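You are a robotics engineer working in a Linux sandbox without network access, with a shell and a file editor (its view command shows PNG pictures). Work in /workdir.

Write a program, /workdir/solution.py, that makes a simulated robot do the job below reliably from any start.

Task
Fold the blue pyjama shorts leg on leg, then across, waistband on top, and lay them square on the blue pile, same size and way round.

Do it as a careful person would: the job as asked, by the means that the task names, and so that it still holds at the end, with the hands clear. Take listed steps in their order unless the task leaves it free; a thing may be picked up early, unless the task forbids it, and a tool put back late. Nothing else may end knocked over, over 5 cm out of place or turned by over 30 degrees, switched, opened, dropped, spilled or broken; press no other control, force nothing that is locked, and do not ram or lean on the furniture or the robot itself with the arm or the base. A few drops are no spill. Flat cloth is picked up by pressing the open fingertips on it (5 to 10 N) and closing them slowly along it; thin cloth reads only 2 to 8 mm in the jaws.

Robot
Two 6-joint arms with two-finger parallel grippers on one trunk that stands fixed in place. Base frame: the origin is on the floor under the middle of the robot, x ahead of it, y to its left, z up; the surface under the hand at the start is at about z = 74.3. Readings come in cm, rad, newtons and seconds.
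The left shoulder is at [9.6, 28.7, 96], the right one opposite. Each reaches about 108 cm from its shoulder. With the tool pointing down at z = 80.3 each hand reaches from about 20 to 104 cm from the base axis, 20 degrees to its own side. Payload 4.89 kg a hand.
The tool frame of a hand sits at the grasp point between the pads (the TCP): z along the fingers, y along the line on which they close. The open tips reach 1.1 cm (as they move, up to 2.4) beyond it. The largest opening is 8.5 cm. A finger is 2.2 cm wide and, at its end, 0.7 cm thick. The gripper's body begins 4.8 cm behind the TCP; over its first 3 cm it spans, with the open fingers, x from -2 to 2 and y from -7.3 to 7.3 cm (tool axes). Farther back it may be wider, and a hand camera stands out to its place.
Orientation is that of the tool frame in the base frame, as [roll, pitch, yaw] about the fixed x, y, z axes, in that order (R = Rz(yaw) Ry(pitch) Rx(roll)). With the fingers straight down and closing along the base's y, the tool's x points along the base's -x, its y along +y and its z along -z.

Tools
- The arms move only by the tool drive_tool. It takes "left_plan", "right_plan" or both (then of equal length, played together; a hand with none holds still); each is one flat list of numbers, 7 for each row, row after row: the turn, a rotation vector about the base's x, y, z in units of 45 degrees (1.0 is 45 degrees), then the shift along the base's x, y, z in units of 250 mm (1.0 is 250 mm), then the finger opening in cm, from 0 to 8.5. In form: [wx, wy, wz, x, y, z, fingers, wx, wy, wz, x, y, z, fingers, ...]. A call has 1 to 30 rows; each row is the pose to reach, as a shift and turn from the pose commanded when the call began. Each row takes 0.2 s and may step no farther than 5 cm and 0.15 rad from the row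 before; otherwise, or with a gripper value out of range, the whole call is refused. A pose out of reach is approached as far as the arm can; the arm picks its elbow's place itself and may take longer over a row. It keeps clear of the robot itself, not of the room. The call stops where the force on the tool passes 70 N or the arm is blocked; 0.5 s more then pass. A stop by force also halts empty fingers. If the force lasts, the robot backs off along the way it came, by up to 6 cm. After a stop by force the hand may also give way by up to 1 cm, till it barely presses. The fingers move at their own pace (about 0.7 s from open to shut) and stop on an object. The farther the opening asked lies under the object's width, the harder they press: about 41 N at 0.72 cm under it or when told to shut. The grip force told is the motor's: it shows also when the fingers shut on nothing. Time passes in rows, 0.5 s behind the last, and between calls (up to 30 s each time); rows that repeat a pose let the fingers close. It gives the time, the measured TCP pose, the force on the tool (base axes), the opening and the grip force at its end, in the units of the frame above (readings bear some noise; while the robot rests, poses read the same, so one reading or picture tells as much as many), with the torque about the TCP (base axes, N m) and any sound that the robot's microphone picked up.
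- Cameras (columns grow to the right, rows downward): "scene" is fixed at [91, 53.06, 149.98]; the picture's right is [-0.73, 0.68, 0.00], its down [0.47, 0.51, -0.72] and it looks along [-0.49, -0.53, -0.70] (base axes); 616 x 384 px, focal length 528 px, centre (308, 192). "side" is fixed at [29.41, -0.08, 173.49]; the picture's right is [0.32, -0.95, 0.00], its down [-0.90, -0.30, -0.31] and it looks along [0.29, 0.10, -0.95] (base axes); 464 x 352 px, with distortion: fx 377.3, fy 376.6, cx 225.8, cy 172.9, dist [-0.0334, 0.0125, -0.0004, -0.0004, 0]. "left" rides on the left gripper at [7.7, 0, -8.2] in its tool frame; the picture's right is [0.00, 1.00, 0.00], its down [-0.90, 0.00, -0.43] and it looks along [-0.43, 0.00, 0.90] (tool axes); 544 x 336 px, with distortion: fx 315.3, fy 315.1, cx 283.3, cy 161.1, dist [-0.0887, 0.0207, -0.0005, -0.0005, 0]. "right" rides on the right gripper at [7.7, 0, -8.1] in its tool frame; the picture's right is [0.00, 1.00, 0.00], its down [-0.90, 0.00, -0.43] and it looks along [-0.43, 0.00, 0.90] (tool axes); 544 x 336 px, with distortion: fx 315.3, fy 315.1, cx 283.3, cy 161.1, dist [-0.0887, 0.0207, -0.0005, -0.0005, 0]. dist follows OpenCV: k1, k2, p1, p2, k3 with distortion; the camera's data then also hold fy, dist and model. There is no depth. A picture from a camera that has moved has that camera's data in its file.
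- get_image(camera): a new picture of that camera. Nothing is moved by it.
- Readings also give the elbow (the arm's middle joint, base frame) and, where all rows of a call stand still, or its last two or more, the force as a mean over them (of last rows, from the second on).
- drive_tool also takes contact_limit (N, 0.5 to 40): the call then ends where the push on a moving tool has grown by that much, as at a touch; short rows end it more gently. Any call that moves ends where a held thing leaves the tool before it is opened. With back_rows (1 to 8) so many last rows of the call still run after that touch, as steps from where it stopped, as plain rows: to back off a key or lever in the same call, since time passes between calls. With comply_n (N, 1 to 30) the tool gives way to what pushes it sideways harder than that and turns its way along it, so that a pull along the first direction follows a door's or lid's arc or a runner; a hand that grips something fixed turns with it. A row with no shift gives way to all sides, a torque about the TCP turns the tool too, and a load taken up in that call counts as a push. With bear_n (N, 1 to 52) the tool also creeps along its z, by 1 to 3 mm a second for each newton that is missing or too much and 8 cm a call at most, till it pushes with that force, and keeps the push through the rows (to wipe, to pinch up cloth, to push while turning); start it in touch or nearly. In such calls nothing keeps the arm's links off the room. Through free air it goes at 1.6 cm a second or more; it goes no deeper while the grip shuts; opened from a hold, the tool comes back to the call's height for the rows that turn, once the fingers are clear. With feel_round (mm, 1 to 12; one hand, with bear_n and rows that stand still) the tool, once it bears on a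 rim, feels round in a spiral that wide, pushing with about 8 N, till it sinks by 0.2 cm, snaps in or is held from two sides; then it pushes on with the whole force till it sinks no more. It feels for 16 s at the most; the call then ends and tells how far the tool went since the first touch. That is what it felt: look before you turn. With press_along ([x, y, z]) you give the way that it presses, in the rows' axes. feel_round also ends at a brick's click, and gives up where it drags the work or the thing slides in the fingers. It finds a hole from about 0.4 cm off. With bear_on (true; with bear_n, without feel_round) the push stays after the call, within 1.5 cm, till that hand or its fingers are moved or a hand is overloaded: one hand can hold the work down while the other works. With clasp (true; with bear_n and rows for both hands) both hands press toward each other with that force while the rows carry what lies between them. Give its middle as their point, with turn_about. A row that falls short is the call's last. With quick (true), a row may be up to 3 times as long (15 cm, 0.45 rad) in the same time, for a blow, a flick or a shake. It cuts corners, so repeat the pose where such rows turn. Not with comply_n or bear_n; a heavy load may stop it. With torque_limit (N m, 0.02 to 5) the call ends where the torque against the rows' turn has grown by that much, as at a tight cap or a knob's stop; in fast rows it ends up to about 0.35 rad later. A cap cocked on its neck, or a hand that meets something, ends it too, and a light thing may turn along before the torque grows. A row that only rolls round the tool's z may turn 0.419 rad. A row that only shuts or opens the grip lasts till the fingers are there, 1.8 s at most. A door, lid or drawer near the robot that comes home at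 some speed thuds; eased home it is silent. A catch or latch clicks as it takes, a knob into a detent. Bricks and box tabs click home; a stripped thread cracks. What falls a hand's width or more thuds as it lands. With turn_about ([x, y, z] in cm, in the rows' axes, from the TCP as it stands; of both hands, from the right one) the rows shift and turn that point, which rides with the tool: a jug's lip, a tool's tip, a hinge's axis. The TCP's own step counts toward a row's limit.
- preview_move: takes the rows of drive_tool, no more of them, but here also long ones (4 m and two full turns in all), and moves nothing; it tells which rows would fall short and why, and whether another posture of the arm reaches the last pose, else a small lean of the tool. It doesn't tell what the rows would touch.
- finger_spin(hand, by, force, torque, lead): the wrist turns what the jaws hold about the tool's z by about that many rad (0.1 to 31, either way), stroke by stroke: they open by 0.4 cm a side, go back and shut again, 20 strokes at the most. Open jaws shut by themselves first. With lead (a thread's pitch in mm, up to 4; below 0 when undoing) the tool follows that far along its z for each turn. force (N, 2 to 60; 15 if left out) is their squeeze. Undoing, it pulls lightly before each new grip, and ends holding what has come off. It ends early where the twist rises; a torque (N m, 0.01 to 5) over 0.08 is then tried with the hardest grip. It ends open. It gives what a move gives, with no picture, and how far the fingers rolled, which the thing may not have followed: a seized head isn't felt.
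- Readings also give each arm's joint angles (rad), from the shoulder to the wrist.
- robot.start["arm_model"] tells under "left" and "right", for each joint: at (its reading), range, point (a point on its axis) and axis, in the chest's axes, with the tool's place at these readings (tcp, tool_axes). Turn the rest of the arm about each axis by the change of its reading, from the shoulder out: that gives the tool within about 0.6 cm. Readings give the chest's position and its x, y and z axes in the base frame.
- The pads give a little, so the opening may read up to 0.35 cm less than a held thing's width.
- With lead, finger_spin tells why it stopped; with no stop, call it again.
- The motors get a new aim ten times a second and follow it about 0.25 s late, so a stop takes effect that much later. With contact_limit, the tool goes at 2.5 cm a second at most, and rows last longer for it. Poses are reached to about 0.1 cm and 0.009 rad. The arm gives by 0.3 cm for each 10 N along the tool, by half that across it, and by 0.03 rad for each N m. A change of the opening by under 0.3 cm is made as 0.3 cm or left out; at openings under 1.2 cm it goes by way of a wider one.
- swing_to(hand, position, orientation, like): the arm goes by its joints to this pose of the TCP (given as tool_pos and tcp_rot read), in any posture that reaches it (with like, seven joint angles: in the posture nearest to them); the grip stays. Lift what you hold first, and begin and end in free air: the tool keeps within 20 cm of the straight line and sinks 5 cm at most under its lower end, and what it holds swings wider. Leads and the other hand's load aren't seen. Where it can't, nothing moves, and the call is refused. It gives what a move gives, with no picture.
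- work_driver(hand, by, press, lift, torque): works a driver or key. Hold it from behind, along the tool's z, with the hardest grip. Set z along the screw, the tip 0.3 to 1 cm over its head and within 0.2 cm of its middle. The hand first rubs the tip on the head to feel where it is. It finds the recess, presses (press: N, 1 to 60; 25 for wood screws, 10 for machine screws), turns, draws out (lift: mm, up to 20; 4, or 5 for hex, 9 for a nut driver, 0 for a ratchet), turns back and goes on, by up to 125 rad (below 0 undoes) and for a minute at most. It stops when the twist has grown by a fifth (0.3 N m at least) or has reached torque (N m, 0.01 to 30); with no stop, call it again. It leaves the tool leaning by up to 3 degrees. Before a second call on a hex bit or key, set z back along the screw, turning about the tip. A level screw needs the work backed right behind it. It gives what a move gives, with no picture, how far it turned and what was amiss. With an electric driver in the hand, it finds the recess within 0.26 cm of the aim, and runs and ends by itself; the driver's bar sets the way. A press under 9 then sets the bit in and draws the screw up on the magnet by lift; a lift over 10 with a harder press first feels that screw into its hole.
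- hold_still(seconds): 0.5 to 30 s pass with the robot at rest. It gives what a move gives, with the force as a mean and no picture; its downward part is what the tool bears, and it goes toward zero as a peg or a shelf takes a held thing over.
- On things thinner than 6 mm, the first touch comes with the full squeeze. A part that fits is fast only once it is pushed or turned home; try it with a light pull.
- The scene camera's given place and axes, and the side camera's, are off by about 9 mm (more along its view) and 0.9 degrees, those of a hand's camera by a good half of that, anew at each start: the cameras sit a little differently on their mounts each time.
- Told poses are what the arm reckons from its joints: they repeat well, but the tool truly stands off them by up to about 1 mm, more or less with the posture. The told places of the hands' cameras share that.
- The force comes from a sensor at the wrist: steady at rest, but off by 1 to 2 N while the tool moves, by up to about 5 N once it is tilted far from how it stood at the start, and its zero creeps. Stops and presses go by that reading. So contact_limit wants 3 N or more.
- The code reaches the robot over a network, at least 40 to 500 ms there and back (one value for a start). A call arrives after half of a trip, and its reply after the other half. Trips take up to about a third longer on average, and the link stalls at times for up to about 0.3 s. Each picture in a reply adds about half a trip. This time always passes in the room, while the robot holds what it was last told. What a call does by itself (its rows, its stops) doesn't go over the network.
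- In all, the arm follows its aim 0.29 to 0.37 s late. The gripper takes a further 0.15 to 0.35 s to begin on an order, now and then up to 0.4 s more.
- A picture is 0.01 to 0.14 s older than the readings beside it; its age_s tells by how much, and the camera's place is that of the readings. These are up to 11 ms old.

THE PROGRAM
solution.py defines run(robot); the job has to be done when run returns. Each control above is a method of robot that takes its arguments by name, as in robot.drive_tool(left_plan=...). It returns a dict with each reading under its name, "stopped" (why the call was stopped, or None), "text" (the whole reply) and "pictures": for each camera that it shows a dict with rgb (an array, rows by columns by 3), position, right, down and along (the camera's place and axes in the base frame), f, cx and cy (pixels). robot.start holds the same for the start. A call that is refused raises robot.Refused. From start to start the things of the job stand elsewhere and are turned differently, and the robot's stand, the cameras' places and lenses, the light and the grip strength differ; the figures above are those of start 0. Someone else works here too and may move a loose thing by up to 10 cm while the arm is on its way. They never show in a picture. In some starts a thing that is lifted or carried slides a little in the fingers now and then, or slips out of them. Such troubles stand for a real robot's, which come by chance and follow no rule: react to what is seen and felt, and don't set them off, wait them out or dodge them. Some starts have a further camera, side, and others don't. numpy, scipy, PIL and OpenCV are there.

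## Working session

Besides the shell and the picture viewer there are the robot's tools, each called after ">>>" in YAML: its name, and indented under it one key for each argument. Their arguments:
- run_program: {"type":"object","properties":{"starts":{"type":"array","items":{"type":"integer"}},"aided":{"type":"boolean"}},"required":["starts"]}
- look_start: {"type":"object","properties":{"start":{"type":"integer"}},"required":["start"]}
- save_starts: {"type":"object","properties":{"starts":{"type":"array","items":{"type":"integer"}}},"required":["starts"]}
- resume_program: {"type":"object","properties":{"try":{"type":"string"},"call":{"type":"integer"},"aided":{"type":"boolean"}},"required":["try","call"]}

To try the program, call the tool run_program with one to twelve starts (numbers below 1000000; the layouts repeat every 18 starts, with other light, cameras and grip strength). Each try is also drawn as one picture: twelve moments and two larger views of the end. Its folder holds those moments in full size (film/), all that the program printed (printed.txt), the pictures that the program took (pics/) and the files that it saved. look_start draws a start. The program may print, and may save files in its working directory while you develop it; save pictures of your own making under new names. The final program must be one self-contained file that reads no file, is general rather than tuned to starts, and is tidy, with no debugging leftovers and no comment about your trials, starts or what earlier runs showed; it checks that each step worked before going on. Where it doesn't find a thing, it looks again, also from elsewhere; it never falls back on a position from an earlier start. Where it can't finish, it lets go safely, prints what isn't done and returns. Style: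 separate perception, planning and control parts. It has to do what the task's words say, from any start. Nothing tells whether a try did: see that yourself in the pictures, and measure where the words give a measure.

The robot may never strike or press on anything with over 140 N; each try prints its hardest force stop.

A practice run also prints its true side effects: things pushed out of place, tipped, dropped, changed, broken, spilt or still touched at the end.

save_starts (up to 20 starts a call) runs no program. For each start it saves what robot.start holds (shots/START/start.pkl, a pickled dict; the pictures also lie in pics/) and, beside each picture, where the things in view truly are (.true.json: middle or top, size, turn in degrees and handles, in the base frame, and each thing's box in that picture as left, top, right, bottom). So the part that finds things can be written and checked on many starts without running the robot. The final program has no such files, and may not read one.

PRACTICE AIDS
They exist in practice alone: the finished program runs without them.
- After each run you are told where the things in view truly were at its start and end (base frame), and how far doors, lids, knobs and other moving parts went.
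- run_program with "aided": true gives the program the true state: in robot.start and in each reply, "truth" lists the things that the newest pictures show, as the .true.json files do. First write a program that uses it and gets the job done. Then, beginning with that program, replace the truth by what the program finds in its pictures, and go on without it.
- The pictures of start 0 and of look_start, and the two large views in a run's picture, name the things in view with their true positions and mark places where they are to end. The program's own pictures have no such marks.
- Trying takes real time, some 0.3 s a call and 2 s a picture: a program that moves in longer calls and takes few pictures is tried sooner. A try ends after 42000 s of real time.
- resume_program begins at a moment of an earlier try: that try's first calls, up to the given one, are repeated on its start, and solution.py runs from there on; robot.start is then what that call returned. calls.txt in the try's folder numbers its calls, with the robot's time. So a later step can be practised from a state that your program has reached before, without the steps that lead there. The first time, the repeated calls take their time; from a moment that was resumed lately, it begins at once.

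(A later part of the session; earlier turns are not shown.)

```bash
cd /workdir/dev/src; cat 1_model.py 2_perception.py
```

```text
"""Fold the pyjama shorts leg on leg, then across, and lay them on the pile.

Lengths are in cm, angles in degrees, forces in newtons; places are in the base frame.
"""
from contextlib import suppress
from dataclasses import dataclass
from itertools import islice, product

import cv2
import numpy as np
from scipy.optimize import least_squares
from scipy.spatial import cKDTree
from scipy.spatial.transform import Rotation

HANDS = ("left", "right")
OTHER = {"left": "right", "right": "left"}
SIDE = {"left": 1, "right": -1}


class Setback(Exception):
    """A step did not have the effect that it should have had."""


class NotInView(Setback):
    """No picture shows what was looked for."""


# ======================================================================================
# Geometry, and models of the garment and the robot
# ======================================================================================

def unit(v):
    return v / np.linalg.norm(v, axis=-1, keepdims=True)


def distance(p, q):
    return np.linalg.norm(np.subtract(p, q), axis=-1)


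def toward(angle):
    return np.array([np.cos(np.radians(angle)), np.sin(np.radians(angle))])


def bearing(v):
    return np.degrees(np.arctan2(v[1], v[0]))


def wrap(angle, about=0.0):
    return (angle - about + 180) % 360 - 180 + about


@dataclass
class Frame:
    """A place and a heading on the table. Its axes are 'ahead' and 'left'."""
    origin: np.ndarray
    heading: float

    @property
    def axes(self):
        return np.array([toward(self.heading), toward(self.heading + 90)])

    def world(self, points):
        return self.origin + np.asarray(points) @ self.axes

    def local(self, points):
        return (points - self.origin) @ self.axes.T

    def moved(self, ahead, left=0.0, turn=0.0):
        return Frame(self.world((ahead, left)), self.heading + turn)

    def blend(self, other, share):
        return Frame(self.origin + share * (other.origin - self.origin),
                     self.heading + share * wrap(other.heading - self.heading))


def trace(polygon, spacing=0.2):
    """Evenly spaced points round a polygon."""
    return np.vstack([np.linspace(p, q, int(distance(p, q) / spacing) + 1, endpoint=False)
                      for p, q in zip(polygon, np.roll(polygon, -1, axis=0))])


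# The outline of folded shorts, from the corner where the waistband meets the lengthwise fold.
# 'Ahead' points from the cross fold to the waistband.
FOLDED = np.array([(0, 0), (-0.2, -19.1), (-4, -19.2), (-7.2, -21), (-7.1, -28.7), (-8.4, -30.3),
                   (-23.5, -29), (-27, -27.4), (-27.5, -25), (-26.6, 0.2)])
FOLDED_MIDDLE = (-13.5, -15.2)
FOLDED_WIDTH = 32.6    # before the cross fold, which draws the hems in
PILE_HEIGHT = 3.0
WAIST_WIDTH = 35.5
LENGTH = 47.0           # from the waistband to the hems
CROSS_FOLD = 26.0       # from the waistband
HEM_GAP = 3.0           # between legs that lie side by side, so that one hand spans both their edges
HEM_TO_HEM = 64.0       # between the hands, when they hold the outer hem corners taut
WAIST_SPAN = 29.5       # likewise for the ends of the waistband

# A pose is an array: the point between the fingertips, the yaw (at 0 the camera is on the
# robot's side of the hand), the lean (where the fingers point, as a level vector in degrees)
# and the opening.
XY, Z, TIP, YAW, LEAN, GAP = slice(0, 2), 2, slice(0, 3), 3, slice(4, 6), 6
OPEN = 8.5
DOWN = np.diag([-1.0, 1.0, -1.0])
CAMERA = np.array([7.7, 0.0, -8.2])
ARM_BASE = {hand: np.array([6.0, 42.0 * SIDE[hand], 96.0]) for hand in HANDS}
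UPPER_ARM, FOREARM, WRIST_OFFSET, WRIST_LINK, TOOL_LENGTH = 42.5, 39.2, 13.4, 10.0, 24.2


def pose(xy, z, yaw, lean=(0, 0), gap=0.0):
    return np.array([*xy, z, yaw, *lean, gap], float)


def shifted(old, by=(0, 0), up=0.0, gap=None):
    return pose(old[XY] + by, old[Z] + up, old[YAW], old[LEAN], old[GAP] if gap is None else gap)


def tip_reach(gap):
    """How far the fingertips stand beyond the TCP; they swing on a parallel linkage."""
    return np.sqrt(5.7 ** 2 - (gap / 2 - 0.6) ** 2) - 3.3


def lean_matrix(lean):
    return Rotation.from_rotvec(lean @ [[0, -1, 0], [1, 0, 0]], degrees=True).as_matrix()


def tool_frame(poses):
    """TCP and tool axes of one pose or of many."""
    yaw = Rotation.from_rotvec(poses[..., YAW, None] * [0, 0, 1], degrees=True).as_matrix()
    axes = lean_matrix(poses[..., LEAN]) @ yaw @ DOWN
    return poses[..., TIP] - axes[..., 2] * tip_reach(poses[..., GAP, None]), axes


def arm_bearing(hand, xy):
    """Direction of the plane in which an arm bends when its wrist is over xy."""
    way = (xy - ARM_BASE[hand][XY]).T
    return bearing(way) + SIDE[hand] * np.degrees(np.arcsin(np.minimum(1, WRIST_OFFSET / np.hypot(*way))))


def pose_of_tool(hand, tcp, axes, gap):
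    fingers = axes[:, 2]
    lean = toward(bearing(fingers)) * np.degrees(np.arccos(np.clip(-fingers[Z], -1, 1)))
    yaw = bearing(-(lean_matrix(lean).T @ axes)[:, 0])
    tip = tcp + fingers * tip_reach(gap)
    return pose(tip[XY], tip[Z], wrap(yaw, arm_bearing(hand, tip[XY])), lean, gap)


class Posture:
    """An arm at a series of poses: its stretch, its wrist roll, and its body as balls."""

    def __init__(self, hand, poses):
        tcp, axes = tool_frame(np.atleast_2d(poses))
        base, fingers, up = ARM_BASE[hand], axes[..., 2], np.array([0.0, 0.0, 1.0])
        wrist = tcp - TOOL_LENGTH * fingers
        out = np.c_[toward(arm_bearing(hand, wrist[:, XY])).T, np.zeros(len(wrist))]
        outboard = SIDE[hand] * np.cross(up, out)
        link = SIDE[hand] * unit(np.cross(fingers, outboard))
        knuckle = wrist - WRIST_LINK * link
        cuff = knuckle + WRIST_OFFSET * outboard
        self.stretch = distance(cuff, base)
        self.roll = np.degrees(np.arctan2((link * axes[..., 1]).sum(1), -(link * axes[..., 0]).sum(1)))
        bend = (UPPER_ARM ** 2 + self.stretch ** 2 - FOREARM ** 2) / (2 * UPPER_ARM * self.stretch)
        rise = np.arcsin((cuff - base)[:, Z] / self.stretch) + np.arccos(np.clip(bend, -1, 1))
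        elbow = base + UPPER_ARM * (np.cos(rise)[:, None] * out + np.sin(rise)[:, None] * up)
        camera = tcp + axes @ CAMERA
        links = [(base - WRIST_OFFSET * outboard, elbow - WRIST_OFFSET * outboard, 6.0, 9),
                 (elbow - (WRIST_OFFSET + 2) * outboard, elbow, 6.6, 4),
                 (elbow, cuff, 5.0, 9),
                 (cuff + 2 * outboard, knuckle, 4.5, 4),
                 (knuckle - 2 * link, wrist, 4.5, 4),
                 (wrist - 2 * fingers, tcp - 9 * fingers, 4.5, 5),
                 (tcp + axes @ [0, -5, -6], tcp + axes @ [0, 5, -6], 2.5, 4),
                 (camera, camera - 2 * fingers, 3.0, 2)]
        self.balls = np.concatenate([np.linspace(p, q, n, axis=1) for p, q, _, n in links], axis=1)
        self.radii = np.concatenate([np.full(n, radius) for _, _, radius, n in links])


# ======================================================================================
# Perception
# ======================================================================================

def disc(radius):
    return cv2.getStructuringElement(cv2.MORPH_ELLIPSE, (2 * radius + 1, 2 * radius + 1))


def grid(low, high, cell):
    x, y = np.meshgrid(np.arange(low[0], high[0], cell), np.arange(low[1], high[1], cell),
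                       indexing="ij")
    return np.dstack([x, y])


class View:
    """A picture from a hand camera: where it shows cloth, and where the robot is in the way."""

    def __init__(self, picture, hand, poses, mount):
        self.lens = np.array([[picture["f"], 0, picture["cx"]],
                              [0, picture.get("fy", picture["f"]), picture["cy"]], [0, 0, 1]], float)
        self.distortion = np.array(picture.get("dist", np.zeros(5)), float)
        self.told_eye = np.array(picture["position"], float)
        self.told_axes = np.column_stack([picture[k] for k in ("right", "down", "along")])
        self.correct(mount)
        self.hand = hand
        rgb = cv2.GaussianBlur(picture["rgb"].astype(np.float32), (0, 0), 0.8)
        pale = rgb[rgb[..., 0] >= np.percentile(rgb[..., 0], 90)]
        self.rgb = rgb / np.median(pale, axis=0)
        red, blue = self.rgb[..., 0], self.rgb[..., 2]
        self.cloth = cv2.morphologyEx(np.uint8(blue - red > 0.16 * (blue + red + 0.05)),
                                      cv2.MORPH_OPEN, disc(1))
        self.clear = self._clear_of_robot(hand, poses, doubt=0.4 if mount.any() else 0.8)

    def correct(self, mount):
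        """Allow for the camera's shift and turn on its mount."""
        self.eye = self.told_eye + self.told_axes @ mount[:3]
        self.axes = self.told_axes @ Rotation.from_rotvec(mount[3:], degrees=True).as_matrix()

    def _clear_of_robot(self, hand, poses, doubt):
        clear = np.zeros_like(self.cloth)
        clear[2:-2, 2:-2] = 1
        tcp, axes = tool_frame(poses[hand])
        gap = poses[hand][GAP]
        for side in (1, -1):
            finger = [(x, side * (gap / 2 + y), z)
                      for z, half, thick in ((tip_reach(gap) + doubt, 1.1, 1.0), (-5, 1.8, 3.2))
                      for x in (-half - doubt, half + doubt) for y in (-doubt, thick + doubt)]
            pixels = self.project(tcp + finger @ axes.T)
            cv2.fillConvexPoly(clear, cv2.convexHull(pixels.astype(np.int32)), 0)
        arm = Posture(OTHER[hand], poses[OTHER[hand]])
        shell = unit(np.array([d for d in product((-1.0, 0, 1), repeat=3) if any(d)]))
        for ball, radius in zip(arm.balls[0], arm.radii + 1):
            if (ball - self.eye) @ self.axes[:, 2] > radius + 3:
                pixels = self.project(ball + radius * shell)
                cv2.fillConvexPoly(clear, cv2.convexHull(pixels.astype(np.int32)), 0)
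        return clear

    def project(self, points):
        seen = (points - self.eye) @ self.axes
        x, y = np.moveaxis(np.clip(seen[..., :2] / np.maximum(seen[..., 2:], 1e-3), -2, 2), -1, 0)
        k1, k2, p1, p2, k3 = self.distortion
        r = x * x + y * y
        gain = 1 + r * (k1 + r * (k2 + r * k3))
        bent = np.stack([x * gain + 2 * p1 * x * y + p2 * (r + 2 * x * x),
                         y * gain + 2 * p2 * x * y + p1 * (r + 2 * y * y)], axis=-1)
        return bent * self.lens.diagonal()[:2] + self.lens[:2, 2]

    def sample(self, image, places, z):
        """The image's values at a grid of places on the level z."""
        pixels = self.project(np.dstack([places, np.full(places.shape[:2], z)]))
        return cv2.remap(np.float32(image), np.float32(pixels), None, cv2.INTER_LINEAR)

    def edge_rays(self):
        """Rays in the camera's axes to the visible edges of cloth."""
        edge = self.cloth - cv2.erode(self.cloth, disc(1))
        rows, columns = np.nonzero(edge & cv2.erode(self.clear, disc(2)))
        if len(rows) < 50:
            return np.empty((0, 3))
        flat = cv2.undistortPoints(np.float64(np.c_[columns, rows])[:, None], self.lens, self.distortion)
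        return np.c_[flat[:, 0], np.ones(len(flat))]

    def locate(self, rays, z):
        rays = rays @ self.axes.T
        return self.eye[XY] + rays[:, XY] * (z - self.eye[Z]) / rays[:, Z, None]


def estimate_mount(groups, z):
    """A camera's error on its mount. The views of a group share their eye, so they must agree."""
    groups = [[(view, view.edge_rays()) for view in group] for group in groups]
    pairs = [(a, b) for group in groups for a, b in product(group, group)
             if a is not b and len(a[1]) and len(b[1])]
    mount = np.zeros(6)

    def misfit(trial, matches):
        errors = [trial / 0.5]
        for view, rays, other, other_rays, normals in matches:
            view.correct(trial)
            other.correct(trial)
            errors.append(3 * ((view.locate(rays, z) - other.locate(other_rays, z)) * normals).sum(1))
        return np.concatenate(errors)

    for gate in (6, 3, 1.5, 0.8, 0.4, 0.25):
        matches = []
        for (view, rays), (other, other_rays) in pairs:
            view.correct(mount)
            other.correct(mount)
            points, edge = view.locate(rays[::4], z), other.locate(other_rays, z)
            gaps, near = cKDTree(edge).query(points, k=12)
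            shared = other.sample(other.clear, points[None], z)[0] > 0.9
            good = shared & (gaps[:, 0] < gate)
            if gate < 0.5 and good.sum() < 0.4 * shared.sum() - 5:
                raise Setback("the pictures for the calibration disagree")
            spread = edge[near[good]] - edge[near[good]].mean(1, keepdims=True)
            normals = np.linalg.eigh(spread.transpose(0, 2, 1) @ spread)[1][..., 0]
            matches.append((view, rays[::4][good], other, other_rays[near[good, 0]], normals))
        mount = least_squares(misfit, mount, args=(matches,)).x
    return mount


@dataclass
class Corner:
    tip: np.ndarray
    inward: float       # bearing of the bisector
    angle: float        # between the two edges


@dataclass
class Patch:
    """A connected piece of cloth as seen from above."""
    points: np.ndarray  # fill it, one to a cell
    edge: np.ndarray    # those on its visible outline
    whole: bool         # no part of the outline is hidden
    shadow: np.ndarray  # how much darker each point is than the cloth on both sides of it
    CELL = 0.2

    @property
    def area(self):
        return len(self.points) * self.CELL ** 2

    @property
    def middle(self):
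        return self.points.mean(0)

    def corner(self, outward, near=None, within=14):
        """The corner that stands out farthest along a bearing."""
        points = self.points if near is None else self.points[distance(self.points, near) < within]
        if len(points) == 0:
            raise Setback("the corner is not where it was")
        for _ in range(2):
            extent = points @ toward(outward)
            tip = points[(extent > extent.max() - 0.3) & (distance(points, points[extent.argmax()]) < 2)].mean(0)
            around = self.points[distance(self.points, tip) < 6]
            outward = bearing(tip - around.mean(0))
            points = around[distance(around, tip) < 3]
        return Corner(tip, wrap(outward + 180), 360 * len(around) * self.CELL ** 2 / (np.pi * 6 ** 2))

    def corner_again(self, old):
        """A corner that was seen before; it is sought farther afield if it has left its place."""
        corner = self.corner(old.inward + 180, old.tip, within=4 + distance(self.points, old.tip).min())
        if distance(corner.tip, old.tip) < 3 and corner.angle < 200:
            return corner
        return self.corner(old.inward + 180, old.tip)

    def sharp_corner(self, outward, near=None, within=14):
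        """A corner along a bearing; where a plain edge faces that way, one of its ends."""
        return min((self.corner(outward + turn, near, within) for turn in (0, 20, -20, 40, -40)),
                   key=lambda corner: max(corner.angle, 135))


def find_patches(views, z, middle, radius, without=None):
    """The pieces of cloth round a place, largest first; a polygon may be left out."""
    low = np.asarray(middle) - radius
    places = grid(low, low + 2 * np.asarray(radius), Patch.CELL)
    votes, shadows, weights = np.zeros((3, *places.shape[:2]))
    for view in views:
        layers = np.dstack([view.cloth, view.clear, np.log(view.rgb[..., 2] + 0.02)])
        cloth, clear, light = cv2.split(view.sample(layers, places, z))
        slant = distance(places, view.eye[XY]) / (view.eye[Z] - z)
        weight = (clear > 0.99) / (0.1 + slant ** 2) ** 2
        votes += weight * cloth
        shadows += weight * cv2.morphologyEx(cv2.GaussianBlur(light, (0, 0), 1.9), cv2.MORPH_BLACKHAT, disc(7))
        weights += weight
    mask = np.uint8(votes > weights / 2)
    if without is not None:
        cv2.fillPoly(mask, [np.int32((without - low)[:, ::-1] / Patch.CELL)], 0)
    mask = cv2.morphologyEx(mask, cv2.MORPH_OPEN, disc(1))
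    hidden = cv2.dilate(np.uint8(weights == 0), disc(2), borderType=cv2.BORDER_CONSTANT, borderValue=1)
    patches = []
    for contour in cv2.findContours(mask, cv2.RETR_EXTERNAL, cv2.CHAIN_APPROX_NONE)[0]:
        if cv2.contourArea(contour) * Patch.CELL ** 2 > 20:
            inside = np.nonzero(cv2.drawContours(np.zeros_like(mask), [contour], 0, 1, cv2.FILLED) & mask)
            rim = contour[:, 0, 1], contour[:, 0, 0]
            seen = hidden[rim] == 0
            patches.append(Patch(places[inside], places[rim][seen], seen.mean() > 0.98,
                                 shadows[inside] / weights[inside]))
    return sorted(patches, key=lambda patch: -patch.area)


def fit_outline(outline, patch, headings=range(0, 360, 30)):
    """The frame that lays a model outline best on a patch, and the mean gap that remains."""
    model, edge = trace(outline, 0.7), cKDTree(patch.edge)
    fits = []
    for heading in headings:
        frame = Frame(np.zeros(2), heading)
        frame.origin = patch.middle - frame.world(model.mean(0))
        for scale in np.geomspace(6, 0.5, 30):
            gaps, near = edge.query(frame.world(model))
            weight = 1 / (1 + (gaps / scale) ** 2)
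            centre, target = (np.average(p, axis=0, weights=weight) for p in (model, patch.edge[near]))
            m = (weight * (model - centre).T) @ (patch.edge[near] - target)
            frame = Frame(np.zeros(2), bearing([m[0, 0] + m[1, 1], m[0, 1] - m[1, 0]]))
            frame.origin = target - frame.world(centre)
        fits.append((frame, np.minimum(gaps, 3).mean()))
    return min(fits, key=lambda fit: fit[1])


def find_pile(views, z, near):
    """The frame of the pile's outline, or None if no patch near that place has it."""
    fits = [fit_outline(FOLDED, patch) for patch in find_patches(views, z, near, (32, 32)) if patch.area > 500]
    log("pilefit", [fit[1] for fit in fits])
    return next((frame for frame, misfit in fits if misfit < 0.8), None)


def find_pinch_spots(shorts, front, offset):
    """Places well inside a heap and beyond the table's front edge, from one side of the heap to its middle."""
    depth = np.minimum(cKDTree(shorts.edge).query(shorts.points)[0], front.local(shorts.points)[:, 0] - 2)
    inner = shorts.points[depth >= min(2, depth.max())]
    return inner[cKDTree(inner).query(shorts.middle + np.outer((1, 0.7, 0), offset @ front.axes))[1]]


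def find_hem_corners(shorts, heading):
    """The outer corners of the hems, of shorts whose waistband lies ahead."""
    return {hand: shorts.corner(heading + 130 * SIDE[hand]) for hand in HANDS}


def find_wide_corners(shorts, heading):
    """Two corners of shorts that lie stretched along a diagonal: the apex ahead, and the end far from it."""
    corners = {hand: shorts.corner(heading + 100 * SIDE[hand]) for hand in HANDS}
    apex = shorts.corner(heading)
    corners[min(HANDS, key=lambda hand: distance(corners[hand].tip, apex.tip))] = apex
    return corners


def find_waist_corners(shorts, heading):
    """The ends of a straight edge ahead that is about as long as the waistband, or None."""
    outline = cKDTree(shorts.edge)
    for turn in (0, 15, -15, 30, -30):
        near = shorts.middle + 15 * toward(heading + turn)
        corners = {hand: shorts.corner(heading + turn + 30 * SIDE[hand], near, within=26) for hand in HANDS}
        left, right = corners.values()
        if (26.5 < distance(left.tip, right.tip) < 41 and max(left.angle, right.angle) < 160
                and abs(wrap(bearing(left.tip - right.tip) - 90 - heading)) < 40
                and outline.query(np.linspace(left.tip, right.tip))[0].max() < 4):
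            return corners
    return None


def find_waistband(shorts, heading):
    """The frame at the top of the open shorts' line of symmetry, or None if no waistband lies there."""
    outline, best, axis = cKDTree(shorts.edge), 0.8, None
    for turn in np.arange(-36, 37, 1.5):
        frame = Frame(shorts.middle, heading + turn)
        edge = frame.local(shorts.edge[::3])
        band, hips, rim = (edge[edge[:, 0] > edge[:, 0].max() - depth] for depth in (3.5, 8, 12))
        if np.ptp(band[:, 1]) < 27 or not 33 < np.ptp(hips[:, 1]) < 48:
            continue
        for left in (rim[:, 1].min() + rim[:, 1].max()) / 2 + np.arange(-1.5, 1.6, 0.25):
            misfit = np.minimum(outline.query(frame.world(rim * (1, -1) + (0, 2 * left)))[0], 1.5).mean()
            if misfit < best:
                best, axis = misfit, frame.moved(0, left)
    if not axis:
        return None
    along, across = axis.local(shorts.points).T
    return axis.moved(along[np.abs(across) < 3].max())


def find_legs(shorts, heading):
    """The waistband and the inner corners of the hems, or None unless the legs lie side by side."""
    waist = shorts.area > 1500 and find_waistband(shorts, heading)
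    if not waist:
        return None
    along, across = waist.local(shorts.points).T
    hem = max(along[np.abs(across - 7 * side) < 7].min() for side in SIDE.values())
    section = np.sort(across[(np.abs(across) < 16) & (np.abs(along - hem - 5) < 0.3)])
    slits = (section[1:] + section[:-1])[np.diff(section) > 0.6] / 2
    log("# legs", round(shorts.area), round(hem), np.diff(section).max().round(1))
    if hem > -35 or len(slits) == 0:
        return None
    slit, tips = min(slits, key=abs), {}
    for hand in HANDS:
        out = SIDE[hand] * (across - slit)
        tip = np.where((out > 0) & (out < 12), along + 0.7 * out, 0).argmin()
        seam = out[(out > 0) & (np.abs(along - along[tip] - 3) < 0.3)].min(initial=out[tip])
        tips[hand] = waist.world((along[tip], slit + SIDE[hand] * min(out[tip], seam + 1)))
    return (waist, tips) if abs(np.subtract(*tips.values()) @ waist.axes[0]) < 7 else None


def find_long_fold(shorts, heading):
    """The frame at the waist end of the fold, or None unless the shorts lie neatly leg on leg."""
    top, bottom = (shorts.corner(heading + turn).tip for turn in (45, 135))
    log("# halved", round(shorts.area), distance(top, bottom).round(1))
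    if not (1090 < shorts.area < 1340 and 42 < distance(top, bottom) < 51):
        return None
    fold = Frame(top, bearing(top - bottom))
    along, across = fold.local(shorts.points).T
    hollow = -min(across[np.abs(along + way) < 1].max() for way in range(3, 40, 3))
    plain = (along < -7) & (across < -5) & (cKDTree(shorts.edge).query(shorts.points)[0] > 2.5)
    crease = np.percentile(shorts.shadow[plain], 99.5)
    log("#", hollow.round(1), np.ptp(across[along > -4]).round(1), np.ptp(across).round(1), crease.round(2))
    neat = hollow < 1.5 and crease < 0.19 and 16.5 < np.ptp(across[along > -4]) < 23 and 27.3 < np.ptp(across) < 30.3
    return fold if neat else None


def lies_square(stack, pile):
    """Whether the outline of pile and shorts together is still that of the pile."""
    outline = pile.local(stack.edge)
    beyond = np.r_[outline.max(0) - FOLDED.max(0), FOLDED.min(0) - outline.min(0)]
    log("# beyond", beyond.round(1))
    return np.abs(beyond).max() < 2.3


def find_table_edges(views, z, inside):
    """The table's front edge as a frame that points across the table, and the table's depth."""
    places = grid((5, inside[1] - 50), (150, inside[1] + 50), 0.5)
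    front, back = [], []
    for view in views:
        usable = view.clear & (1 - cv2.dilate(view.cloth, disc(14)))
        shade, seen = np.moveaxis(view.sample(np.dstack([view.rgb[..., 2], usable]), places, z), -1, 0)
        step = np.abs(np.log((shade[4:] + 0.02) / (shade[:-4] + 0.02))) > 0.2
        step &= (seen[4:] > 0.99) & (seen[:-4] > 0.99)
        for column in range(places.shape[1]):
            hits = places[2:-2, column][step[:, column]]
            front.extend(hits[hits[:, 0] < inside[0]][-1:] - [1, 0])
            back.extend(hits[hits[:, 0] > inside[0]][:1] + [1, 0])
    if min(len(front), len(back)) < 60:
        raise Setback("the table's edges are not in view")

    def best_line(points, heading):
        offsets = np.sort(np.array(points) @ toward(heading))
        counts = np.searchsorted(offsets, offsets + 1.5) - np.arange(len(offsets))
        return counts.max(), heading, offsets[counts.argmax() + counts.max() // 2]

    _, heading, offset = max(best_line(front, heading) for heading in np.arange(-30, 30, 0.5))
    return Frame(offset * toward(heading), heading), best_line(back, heading)[2] - offset


def find_plants(views, z, front, depth):
    """Places on the table above which every view that covers them shows leaves."""
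    places = front.world(grid((0, -110), (depth, 130), 1.0))
    free = np.zeros(places.shape[:2], bool)
    leafy = {hand: free.copy() for hand in HANDS}
    for view in views:
        red, green, blue = np.moveaxis(cv2.blur(view.rgb, (5, 5)), -1, 0)
        leaves = np.uint8((green > 1.25 * blue) & (green > red) & (blue < 0.3))
        leaves = cv2.dilate(cv2.morphologyEx(leaves, cv2.MORPH_OPEN, disc(1)), disc(6))
        hit, seen = np.moveaxis(view.sample(np.dstack([leaves, view.clear]), places, z + 20), -1, 0)
        leafy[view.hand] |= (seen > 0.99) & (hit > 0.5)
        free |= (seen > 0.99) & (hit < 0.5)
    return places[leafy["left"] & leafy["right"] & ~free]
```

```bash
cd /workdir/dev/src; cat 3_planning.py
```

```text
# ======================================================================================
# Planning
# ======================================================================================

MIN_STRETCH, MAX_STRETCH, FULL_STRETCH = 17.0, 79.0, 81.9
UPRIGHT_REACH = 90.0    # on the table, with the fingers straight down
LEANT_REACH = 104.0     # with them leant as far as a pinch allows
WIDEST_SPAN = 57.0      # between the hands while they lay the shorts down
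MAX_ROLL = 168.0
PLANT_HEIGHT = 53.0
SWING_ROWS = 5


def interpolate(start, moves, step):
    """Rows of poses for each hand that takes part, through a series of moves."""
    hands = [hand for hand in HANDS if any(hand in move for move in moves)]
    rows = {hand: [start[hand]] for hand in hands}
    for move in moves:
        legs = {hand: (rows[hand][-1], move.get(hand, rows[hand][-1])) for hand in hands}
        count = 1
        for a, b in legs.values():
            turn = np.linalg.norm((b - a)[YAW:GAP])
            travel = distance(tool_frame(a)[0], tool_frame(b)[0])
            count = max(count, int(np.ceil(max(travel / step, turn / 7.5))))
        for hand, (a, b) in legs.items():
            rows[hand].extend(np.linspace(a, b, count + 1)[1:])
    return {hand: np.array(poses[1:]) for hand, poses in rows.items()}


def eased(start, poses):
    """Rows averaged over about one swing of hanging cloth, so that they don't set it swinging."""
    padded = np.vstack([[start] * (SWING_ROWS - 1), poses, [poses[-1]] * (SWING_ROWS - 1)])
    return np.lib.stride_tricks.sliding_window_view(padded, SWING_ROWS, axis=0).mean(-1)


def within_reach(hand, wanted, limit=MAX_STRETCH):
    """The pose, with the fingers leant from or to the shoulder as far as the reach demands."""
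    leans = sorted(range(-50, 81, 2), key=abs)
    options = np.tile(wanted, (len(leans), 1))
    options[:, LEAN] += np.outer(leans, unit(wanted[XY] - ARM_BASE[hand][XY]))
    stretch = Posture(hand, options).stretch
    return options[np.abs(stretch - np.clip(stretch, MIN_STRETCH + 5, limit)).argmin()]


def at_ease(hand, wanted):
    """The pose with the wrist drawn a little toward its own shoulder."""
    return within_reach(hand, pose(wanted[XY], wanted[Z], wanted[YAW],
                                   15 * unit(wanted[XY] - ARM_BASE[hand][XY]), wanted[GAP]))


def viewpoint(xy, z, yaw, tilt, lean=(0, 0)):
    """The pose that has the camera at a place, looking `tilt` ahead of straight down."""
    aimed = pose(xy, z, yaw, (tilt - 25.6) * toward(yaw) + lean, OPEN)
    tcp, axes = tool_frame(aimed)
    aimed[TIP] += aimed[TIP] - (tcp + axes @ CAMERA)
    return aimed


def drawn_in(hand, poses, limit=MAX_STRETCH):
    """The poses, moved together toward the shoulder until all are in reach."""
    poses = np.array(poses)
    while Posture(hand, poses).stretch.max() > limit:
        poses[..., XY] += unit(ARM_BASE[hand][XY] - np.atleast_2d(poses)[0, XY])
    return poses


def plan_overview(z, apart):
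    """Moves that show the cameras the table from its front edge to its far left corner."""
    return [{hand: viewpoint((46, SIDE[hand] * apart / 2), z + 63, yaw, tilt) for hand, yaw in zip(HANDS, yaws)}
            for yaws, tilt in (((38, 58), 64), ((0, 0), 38), ((0, 0), 5))]


def plan_calibration(targets, z):
    """Groups of moves; within a group each camera turns about its own eye, above its target."""
    groups = []
    for height, aims in ((38, ((-85, 25), (-85, 0), (85, 0), (85, 25))), (25, ((85, 0), (-85, 0)))):
        poses = {}
        for hand, xy in targets.items():
            out = arm_bearing(hand, xy)
            poses[hand] = drawn_in(hand, [viewpoint(xy, z + height, out + yaw, 10, lean * toward(out))
                                          for yaw, lean in aims])
        groups.append([dict(zip(poses, both)) for both in zip(*poses.values())])
    return groups


@dataclass
class Table:
    """The room that there is to work in."""
    z: float
    front: Frame            # on the front edge, level with the left end of the pile
    depth: float
    plants: np.ndarray

    def margin(self, start, moves):
        """The least room (cm) left by a series of moves: to the reach, the other arm and the room."""
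        rows = interpolate(start, [{**start, **moves[0]}, *moves[1:]], 6)
        left, right = arms = [Posture(hand, rows[hand]) for hand in HANDS]
        apart = distance(left.balls[:, :, None], right.balls[:, None]) - left.radii[:, None] - right.radii
        margins = [apart.min() - 3]
        for arm in arms:
            margins += [FULL_STRETCH - arm.stretch.max(), arm.stretch.min() - MIN_STRETCH,
                        (MAX_ROLL - np.abs(arm.roll).max()) / 5,
                        (arm.balls[..., Z] - arm.radii).min() - self.z - 0.5,
                        self.depth - 2 - (self.front.local(arm.balls[..., XY])[..., 0] + arm.radii).max()]
            if len(self.plants):
                beside = cKDTree(self.plants).query(arm.balls[..., XY])[0] - 2
                over = arm.balls[..., Z] - self.z - PLANT_HEIGHT
                margins.append((np.hypot(beside.clip(0), over.clip(0)) - arm.radii).min())
        return min(margins)

    def choose(self, start, options):
        """The first series of moves that has room."""
        needed = min(0, self.margin(start, [start]) - 0.2)
        for moves in options:
            if self.margin(start, moves) >= needed:
                return moves
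        raise Setback("the arms have no room for the next move")

    def route(self, start, move):
        """The move, made with both hands together, or else with one after the other."""
        return self.choose(start, [[move], *([{hand: move[hand]}, move] for hand in move)])

    def at(self, hand, a, b, height, yaw, gap=0.0, lean=0.0):
        """A pose `a` beyond the front edge and `b` left of the pile, leant as the reach demands."""
        xy = self.front.world((a, b))
        return within_reach(hand, pose(xy, self.z + height, self.front.heading + yaw,
                                       lean * unit(xy - ARM_BASE[hand][XY]), gap))

    def aside(self, hand):
        """Where an idle hand waits."""
        return self.at(hand, *{"left": (12, 58), "right": (20, -20)}[hand], 27, 0, OPEN)

    def above(self, hand, place, height):
        """A pose from which a hand's camera looks down on a place."""
        wanted = viewpoint(place.world((-0.25 * height, 0)), self.z + height, place.heading, 22)
        return within_reach(hand, drawn_in(hand, wanted, MAX_STRETCH + 6))


def place_workspace(table):
    """The front middle of the free room beside the pile, where both hands reach."""
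    ahead = np.clip(37 - table.front.origin[0], 3, 12)
    for left in range(34, 21, -1):
        near = table.front.moved(ahead, left)
        if distance(near.world((2, 18)), ARM_BASE["right"][XY]) < 96:
            break
    return near


def grasp_options(wanted, most_twist):
    """Pairs of a hover and the pinches under it, those first that are least leant and turned."""
    changes = sorted(product((0, 180), range(50, -51, -10), range(-most_twist, most_twist + 1, 15)),
                     key=lambda change: np.abs(change) @ (0.15, 1, 1.5))
    options = []
    for hand, p in wanted.items():
        yaws = [wrap(p[YAW] + flip + twist, arm_bearing(hand, p[XY])) for flip, _, twist in changes]
        poses = np.array([pose(p[XY], p[Z] + 0.02 * abs(lean), yaw, lean * toward(yaw), p[GAP])
                          for yaw, (_, lean, _) in zip(yaws, changes)])
        arm = Posture(hand, poses)
        usable = np.flatnonzero((arm.stretch < MAX_STRETCH + 1) & (np.abs(arm.roll) < MAX_ROLL - 20))
        options.append([(rank, poses[rank]) for rank in usable[:16]])
    pairings = sorted(product(*options), key=lambda ranked: sum(rank for rank, _ in ranked))
    for up, ranked in product((12, 5), pairings):
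        grasps = {hand: p for hand, (_, p) in zip(wanted, ranked)}
        yield [{hand: within_reach(hand, shifted(p, -up * np.radians(p[LEAN]), up, OPEN))
                for hand, p in grasps.items()}, grasps]


def plan_grasps(table, start, wanted):
    return table.choose(start, grasp_options(wanted, most_twist=75))


def plan_corner_grasps(table, start, corners, deeper, band_heading):
    """Pinches across corners, or else along the waistband, which would keep a pinched corner's point."""
    def grasp(hand, corner):
        if band_heading is None:
            return pose(corner.tip + (2.2 + deeper) * toward(corner.inward), table.z + 0.15, corner.inward, gap=5)
        spot = Frame(corner.tip, band_heading).world((-2 - deeper, -SIDE[hand] * (2.6 + deeper)))
        return pose(spot, table.z + 0.15, band_heading, gap=4.5)

    return plan_grasps(table, start, {hand: grasp(hand, corner) for hand, corner in corners.items()})


# Ways for open fingers to leave the cloth, as steps of (outward, upward).
SLIDE_OFF = ((1.5, 0.3), (3, 1), (3.5, 4), (3, 9))
LIFT_OFF = ((2.5, 4), (8, 9))


def plan_leaving(poses, ways, path=SLIDE_OFF):
    """Moves that draw hands off the cloth, each along its bearing."""
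    moves = [{hand: within_reach(hand, shifted(poses[hand], out * toward(way), up)) for hand, way in ways.items()}
             for out, up in path]
    return [*moves[:-1], {hand: at_ease(hand, p) for hand, p in moves[-1].items()}]


def plan_line(table, middle, span, height, yaw=35, lean=0, like=None):
    """Both hands level, on either side of a frame; turned inward by `yaw`, or else as in the poses `like`."""
    return {hand: within_reach(hand, pose(middle.world((0, SIDE[hand] * span / 2)), table.z + height,
                                          like[hand][YAW] if like else middle.heading - SIDE[hand] * yaw,
                                          lean * middle.axes[0]))
            for hand in HANDS}


# Ways to draw cloth that hangs from the left hand on to the table, as steps of (leftward, height, yaw).
SHORT_TRAIL = ((-10, 60, 0), (-5, 42, 0), (38, 17, -30))
LONG_TRAIL = ((-19, 66, 0), (39, 23, -30))

# Cloth that hangs between the hands is drawn on to the table away from the robot, or toward it.
# Each entry: way back from where its far end is to lie, height.
LAY_AWAY = ((10, 20), (27, 50), (50, 51), (49, 48), (32, 36), (2, 4))
LAY_TOWARD = ((25, 52), (5, 51), (6, 47), (42, 24), (54, 4.5))


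def plan_laying(table, start, far_end, span, path):
    last_way = table.front.local(far_end.world([(0, -28), (0, 28)]))[:, 0].min() - 6
    path = [(min(way, last_way) if height < 30 else way, height) for way, height in path]
    return table.choose(start, ([plan_line(table, far_end.moved(-max(way, short), -right * way), span, height,
                                           lean=25 + steeper * height, like=like) for way, height in path]
                                for like, right, short, steeper
                                in product((start, None), (0, 0.1, 0.2), (0, 5, 9), (0, -0.5, 0.5))))


def crowding(pile, line):
    """By how much a line on the table comes closer to the pile than it should."""
    outline = np.float32(pile.world(FOLDED))
    return max(0, *(3 + cv2.pointPolygonTest(outline, tuple(point), True) for point in trace(line, 3)))


def overreach(place, limit):
    """By how much a place is too far for the right hand, which has the longer way."""
    return max(0, distance(place, ARM_BASE["right"][XY]) - limit)


def place_laying(table, pile):
    """Where to begin laying the shorts toward the robot: in reach, and clear of the pile and the plants."""
    ahead = max(3, 32 - table.front.world((0, 35))[0])
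    options = []
    for short, left, turn in product(range(0, 15), range(24, 42), range(-14, 7, 4)):
        far_end = table.front.moved(ahead - short, left, turn).moved(57)
        right_side = far_end.world([(-10, -18), (-30, -26), (-40, -30), (-50, -30)])
        cost = short + 0.2 * abs(left - 34) + 0.25 * abs(turn + 2)
        options.append((cost + 3 * crowding(pile, right_side) + 2 * overreach(right_side[0], LEANT_REACH - 6), far_end))
    for _, far_end in sorted(options, key=lambda option: option[0]):
        if (distance(table.plants[:, None], far_end.world([(0, 30), (-6, 30)])) > 2).all():
            moves = [plan_line(table, far_end.moved(-way), WIDEST_SPAN, height, lean=25)
                     for way, height in ((25, 50), (4, 50), (25, 30))]
            if table.margin(moves[0], moves) >= 0:
                return far_end
    raise Setback("there is no room to lay the shorts out")


def place_waistband(table, pile):
    """Where to lay the waistband, so that the shorts lie beside the pile with both ends in reach."""
    ahead = max(2, 32 - table.front.world((0, 32))[0])
    options = []
    for left, turn in product(range(24, 36), range(-10, 11)):
        hems = table.front.moved(ahead, left, turn)
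        right_side = hems.world([(LENGTH, -18), (35, -24), (0, -27)])
        strain = overreach(right_side[0], LEANT_REACH - 1) + overreach(hems.origin, UPRIGHT_REACH)
        options.append((0.1 * abs(left - 32) + 0.1 * abs(turn) + 2 * crowding(pile, right_side) + strain, hems))
    return min(options, key=lambda option: option[0])[1].moved(LENGTH)


def place_joint(waist, tips):
    """Where the inner corners of the hems are to meet: half way, or as far left as the right hand reaches."""
    for share in np.linspace(0.5, 0, 6):
        joint = tips["right"] + share * (tips["left"] - tips["right"])
        if not overreach(joint, UPRIGHT_REACH):
            break
    return Frame(joint, bearing(waist.origin - joint))


def plan_sliding(table, start, tips, joint):
    """The way to the inner corners of the hems, the poses that press on them, and the shifts to a frame."""
    shifts = {hand: joint.world((0, SIDE[hand] * HEM_GAP / 2)) - tips[hand] for hand in HANDS}

    def option(lean, turn):
        end = {hand: within_reach(hand, pose(joint.world((2.8, SIDE[hand] * (HEM_GAP / 2 + 2.2))), table.z + 0.7,
                                             joint.heading - SIDE[hand] * turn,
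                                             -SIDE[hand] * lean * joint.axes[1], 1.5)) for hand in HANDS}
        down = {hand: shifted(p, -shifts[hand]) for hand, p in end.items()}
        return [{hand: within_reach(hand, shifted(p, 6 * SIDE[hand] * joint.axes[1], 12))
                 for hand, p in down.items()}, down, end]

    return *table.choose(start, (option(*o) for o in product((25, 35, 45), (90, 70, 50))))[:2], shifts


# Held by their centre line, the shorts are swung to the right, then drawn on to the table to the left.
# Each entry: the line's place (ahead, left, turn), the heights of its waist end and its hem end,
# and how far the fingers trail.
HALVING = (((0, -20, 12), (35, 27), 0), ((-1, -38, 28), (25, 28), 0), ((-2, -27, 5), (19.5, 18.5), 0.3),
           ((0, -4, 0), (3, 3), 1), ((0, 0, 0), (1.2, 1.2), 1))


def plan_halving(table, grasps, span, end, lean):
    """Moves from two pinches on the centre line, that at the waist first, till the line lies along `end`."""
    waist, hem = (p[XY] for p in grasps.values())
    line = Frame((waist + hem) / 2, bearing(waist - hem))

    def hands_at(frame, heights, trail, length=span):
        half = np.sqrt(length ** 2 - np.ptp(heights) ** 2) / 2
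        return {hand: within_reach(hand, pose(frame.world((way * half, 0)), table.z + height,
                                              frame.heading + 180 * round((p[YAW] - line.heading) / 180),
                                              (lean - trail * (lean / 2 + 30)) * frame.axes[1]))
                for (hand, p), way, height in zip(grasps.items(), (1, -1), heights)}

    lifted = line.moved(0, -4, 0.3 * wrap(end.heading - line.heading))
    return [hands_at(lifted, (22, 20), 0, min(span, distance(waist, hem) - 1)),
            *(hands_at(end.moved(*place), heights, trail) for place, heights, trail in HALVING)]


def place_halving(table, grasps, span):
    """Where to lay the halved shorts, and how far to lean the fingers so that the arms pass each other."""
    waist, hem = (p[XY] for p in grasps.values())
    for turn, left, lean in product((0, 10, 20, 30, -10, 40), (-2, -4, 2, 6), (0, 20, 40, 60)):
        foot = Frame(hem, bearing(waist - hem)).moved(0, left, turn)
        overhang = -table.front.local(foot.world([(-7, 0), (-8, -23)]))[:, 0].min()
        end = foot.moved(max(0, overhang) + span / 2)
        moves = plan_halving(table, grasps, span, end, lean)
        if table.margin(grasps, moves + plan_leaving(moves[-1], dict.fromkeys(HANDS, end.heading + 90))) >= 0:
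            return end, lean
    raise Setback("there is no room to fold leg on leg")


def plan_centre_grasps(table, start, *ends):
    """The way to the frames at the waist and the hems, the pinches there, and where to lay their line."""
    for most_twist, hands in product((0, 15), (HANDS, HANDS[::-1])):
        wanted = {hand: pose(end.origin, table.z + 0.2, end.heading, gap=OPEN) for hand, end in zip(hands, ends)}
        options = (moves for moves in grasp_options(wanted, most_twist) if table.margin(moves[0], moves) >= 0)
        for hover, grasps in islice(options, 4):
            with suppress(Setback):
                return table.route(start, hover), grasps, place_halving(table, grasps, LENGTH - 8)
    raise Setback("the hands do not reach both ends of the centre line")


def place_cross_fold(shorts, long_fold):
    """The middle of the line to fold across, set so that the shorts come out as wide as the pile."""
    frame = min((long_fold.moved(0, 0, -skew) for skew in np.arange(3, 7, 0.5)),
                key=lambda option: abs(np.ptp(option.local(shorts.edge)[:, 1]) - FOLDED_WIDTH))
    along, across = frame.local(shorts.points).T
    return frame.moved(along[np.abs(across + 8) < 1].max() - CROSS_FOLD, (across.min() + across.max()) / 2)


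def plan_cross_grasps(table, start, shorts, fold):
    along, across = fold.local(shorts.points).T
    across = across[np.abs(along) < 1.5]
    ends = {"left": across.max() - 2.1, "right": across.min() + 3.4}
    wanted = {hand: pose(fold.world((0, end)), table.z + 0.4, fold.heading - 90 * SIDE[hand], gap=OPEN)
              for hand, end in ends.items()}
    return table.choose(start, (moves for most_twist in (15, 30) for moves in grasp_options(wanted, most_twist)))


def plan_stacking(table, grasps, fold, pile):
    """Moves that carry the shorts by the cross fold to the pile's far edge, and moves that lay them down.

    They are laid toward the robot without dragging, which would shift the pile. Where the left arm falls
    short of the far edge, its hand keeps to the left and low, so that the cloth slants on to the pile.
    """
    edge = pile.moved(0, FOLDED_MIDDLE[1] - 0.2, -1.5)

    def hands_at(frame, height, lean, slant=0):
        return {hand: within_reach(hand, pose(frame.world(fold.local(p[XY])),
                                              table.z + PILE_HEIGHT + height - 1.2 * SIDE[hand] * slant,
                                              p[YAW] + wrap(frame.heading - fold.heading),
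                                              (lean, -7 * SIDE[hand]) @ frame.axes), FULL_STRETCH - 1.5)
                for hand, p in grasps.items()}

    def path(far, first, lean):
        slant = np.clip((1 - far) / 5, 0, 1.2)
        top, touch, rest = (edge.moved(ahead + 1.4 * share, 3.3 * share, 7 * share)
                            for ahead, share in ((far, slant), (min(0, far - 1), 0.8 * slant), (-9, 0.5 * slant)))
        moves = [*(hands_at(fold.blend(top, share), 27, 40 * share, slant) for share in np.linspace(first, 1, 5)),
                 hands_at(top, 22.5, 40, slant), hands_at(touch, 19.5, 40, slant), hands_at(rest, 16.5, 40),
                 hands_at(edge.moved(-22.5 - slant), 3.5, lean), hands_at(edge.moved(-24 - slant), 1.6, lean)]
        return moves + plan_leaving(moves[-1], dict.fromkeys(HANDS, pile.heading + 180))

    options = product((4, 2, *np.arange(0, -7, -0.5)), (0, 0.3), (35, 25, 10, -5))
    moves = table.choose(grasps, (path(*option) for option in options))
    return moves[:5], moves[5:10]


# Where folded shorts tend to stand up, in the pile's frame: waistband, hems and cross fold.
PATS = ((-2.5, -5), (-2.5, -11.8), (-2, -14), (-11, -24.5), (-25, -21), (-25, -8))
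```

```bash
cd /workdir/dev/src; cat 4_control.py; cat 6_run.py
```

```text
# ======================================================================================
# Control
# ======================================================================================

GIVE = 0.03     # cm that the arm yields for each newton along the tool
EMPTY = 0.05    # shut jaws that read less hold nothing


class Arms:
    """Drives the hands through poses, and reads their senses."""

    def __init__(self, robot):
        self.robot = robot
        self.reading = robot.start
        self.gap = {hand: OPEN for hand in HANDS}
        self.mount = {hand: np.zeros(6) for hand in HANDS}
        self.holding = set()

    def _tool(self, hand):
        return (np.array(self.reading[f"{hand}_tool_pos"], float),
                Rotation.from_euler("xyz", self.reading[f"{hand}_tcp_rot"]).as_matrix())

    @property
    def poses(self):
        return {hand: pose_of_tool(hand, *self._tool(hand), self.gap[hand]) for hand in HANDS}

    @property
    def span(self):
        return distance(*(p[TIP] for p in self.poses.values()))

    def push(self, hand):
        return self.reading[f"{hand}_contact_force"][Z]

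    def thickness(self, hand):
        return self.reading[f"{hand}_opening"]

    def look(self, hand):
        picture = self.robot.get_image(camera=hand)["pictures"][hand]
        return View(picture, hand, self.poses, self.mount[hand])

    def _drive(self, rows, **options):
        plans = {}
        for hand, poses in rows.items():
            (tcp, axes), (tcps, all_axes) = self._tool(hand), tool_frame(poses)
            turns = Rotation.from_matrix(all_axes @ axes.T).as_rotvec(degrees=True)
            plans[f"{hand}_plan"] = np.c_[turns / 45, (tcps - tcp) / 25, poses[:, GAP]].ravel().tolist()
        try:
            self.reading = self.robot.drive_tool(**plans, **options)
        except self.robot.Refused as refusal:
            raise Setback(f"a move was refused: {refusal}") from refusal
        self.gap.update({hand: poses[-1, GAP] for hand, poses in rows.items()})

    def check_grips(self):
        for hand in sorted(self.holding):
            if self.thickness(hand) < EMPTY:
                raise Setback(f"there is no cloth in the {hand} hand")

    def move(self, *moves, step=4.5):
        """Pass through the moves (poses by hand), and make sure that the hands arrive."""
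        rows = interpolate(self.poses, moves, step)
        count = len(next(iter(rows.values())))
        wide_turn = any(np.ptp(poses[:, YAW:GAP], axis=0).sum() > 165 for poses in rows.values())
        carrying = count > 1 and self.holding & set(rows)
        for part in np.array_split(np.arange(count), np.ceil(count / (20 if wide_turn else 26))):
            self._drive({hand: eased(self.poses[hand], poses[part]) if carrying else poses[part]
                         for hand, poses in rows.items()})
            self.check_grips()
            misses = np.max([distance(poses[part, TIP], self.poses[hand][TIP]) for hand, poses in rows.items()], 0)
            stop = self.reading["stopped"] or ""
            if "left the tool" in stop:     # cloth fell from a hand that was not meant to hold it
                rest = range(part[misses.argmin()], count)
                self.move(*({hand: poses[row] for hand, poses in rows.items()} for row in rest))
                return
            if misses[-1] > 1.5:
                raise Setback(f"a hand did not arrive {stop}")

    def feel(self, move, force=3.5):
        """Move slowly until something resists."""
        self._drive({hand: poses[:30] for hand, poses in interpolate(self.poses, [move], 0.5).items()},
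                    contact_limit=force)

    def press(self, targets, force, clearance):
        """Set the fingertips down near these poses and press with a force; returns the surfaces' heights."""
        self.move({hand: shifted(p, up=clearance + 3) for hand, p in targets.items()},
                  {hand: shifted(p, up=clearance) for hand, p in targets.items()}, step=3.5)
        rest = {hand: self.push(hand) for hand in targets}
        if max(rest.values()) > 12:
            raise Setback("something is in the way of the fingers")
        if clearance < 2.5:
            self.move(targets, step=0.7)
        for attempt in range(10):
            pushes = {hand: self.push(hand) - rest[hand] for hand in targets}
            amiss = {hand: push - force for hand, push in pushes.items() if abs(push - force) > 0.3 * force}
            if not amiss:
                return {hand: self.poses[hand][Z] + GIVE * push for hand, push in pushes.items()}
            if clearance >= 2.5 and attempt % 3 == 0 and max(pushes.values()) < 1.5:
                self.feel({hand: shifted(p, up=-clearance) for hand, p in targets.items()})
            else:
                self.move({hand: shifted(self.poses[hand], up=1.2 * GIVE * excess)
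                           for hand, excess in amiss.items()})
        raise Setback("the fingertips found nothing to press on")

    def pinch(self, grasps, force=6.5, clearance=2.0):
        """Press the open fingertips on the cloth and close them along it; returns the hands that missed."""
        self.press(grasps, force, clearance)
        pressed = {hand: self.poses[hand] for hand in grasps}
        rows = {hand: np.array([shifted(p, gap=gap) for gap in np.linspace(p[GAP], 0.75 + p[GAP] / 10, 6)])
                for hand, p in pressed.items()}
        for poses in rows.values():
            poses[-1, Z] += GIVE * (force - 3)
            poses[::2, YAW] += 0.8      # rows that only close the fingers would wait for them
        self._drive(rows)
        self.reading = self.robot.drive_tool(**{f"{hand}_plan": [0.0] * 7 for hand in grasps})
        self.gap.update(dict.fromkeys(grasps, 0.0))
        missed = [hand for hand in grasps if self.thickness(hand) < EMPTY]
        self.holding |= set(grasps) - set(missed)
        if missed:
            self.move({hand: shifted(self.poses[hand], up=4) for hand in missed})
        return missed

    def tighten(self, longest, slack):
        """Draw the hands apart until the cloth between them is taut, then ease it."""
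        left, right = self.poses.values()
        way = unit(left[XY] - right[XY])

        def apart(by):
            return {hand: shifted(p, SIDE[hand] * way * by / 2) for hand, p in self.poses.items()}

        for _ in range(4):
            self.feel(apart(longest - self.span), force=3)
            self.check_grips()
            pull = -sum(SIDE[hand] * way @ self.reading[f"{hand}_contact_force"][XY] for hand in HANDS) / 2
            if pull > 1.3 or self.span > longest - 0.5:
                break
        self.move(apart(-slack))

    def release(self, ways, gap=4.0, path=SLIDE_OFF):
        """Open the fingers a little, and draw them off the cloth along these bearings."""
        self.holding -= set(ways)
        self.move({hand: shifted(self.poses[hand], gap=gap) for hand in ways})
        with suppress(Setback):     # the cloth is free even if one arm holds up the other
            self.move(*plan_leaving(self.poses, ways, path))


def run(robot):
    job = Job(robot)
    try:
        job.do()
    except Setback as setback:
        print(f"Not done: the shorts do not lie folded on the pile, because {setback}.")
        job.give_up()
    else:
        print("Done: the shorts lie folded on the pile.")
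```

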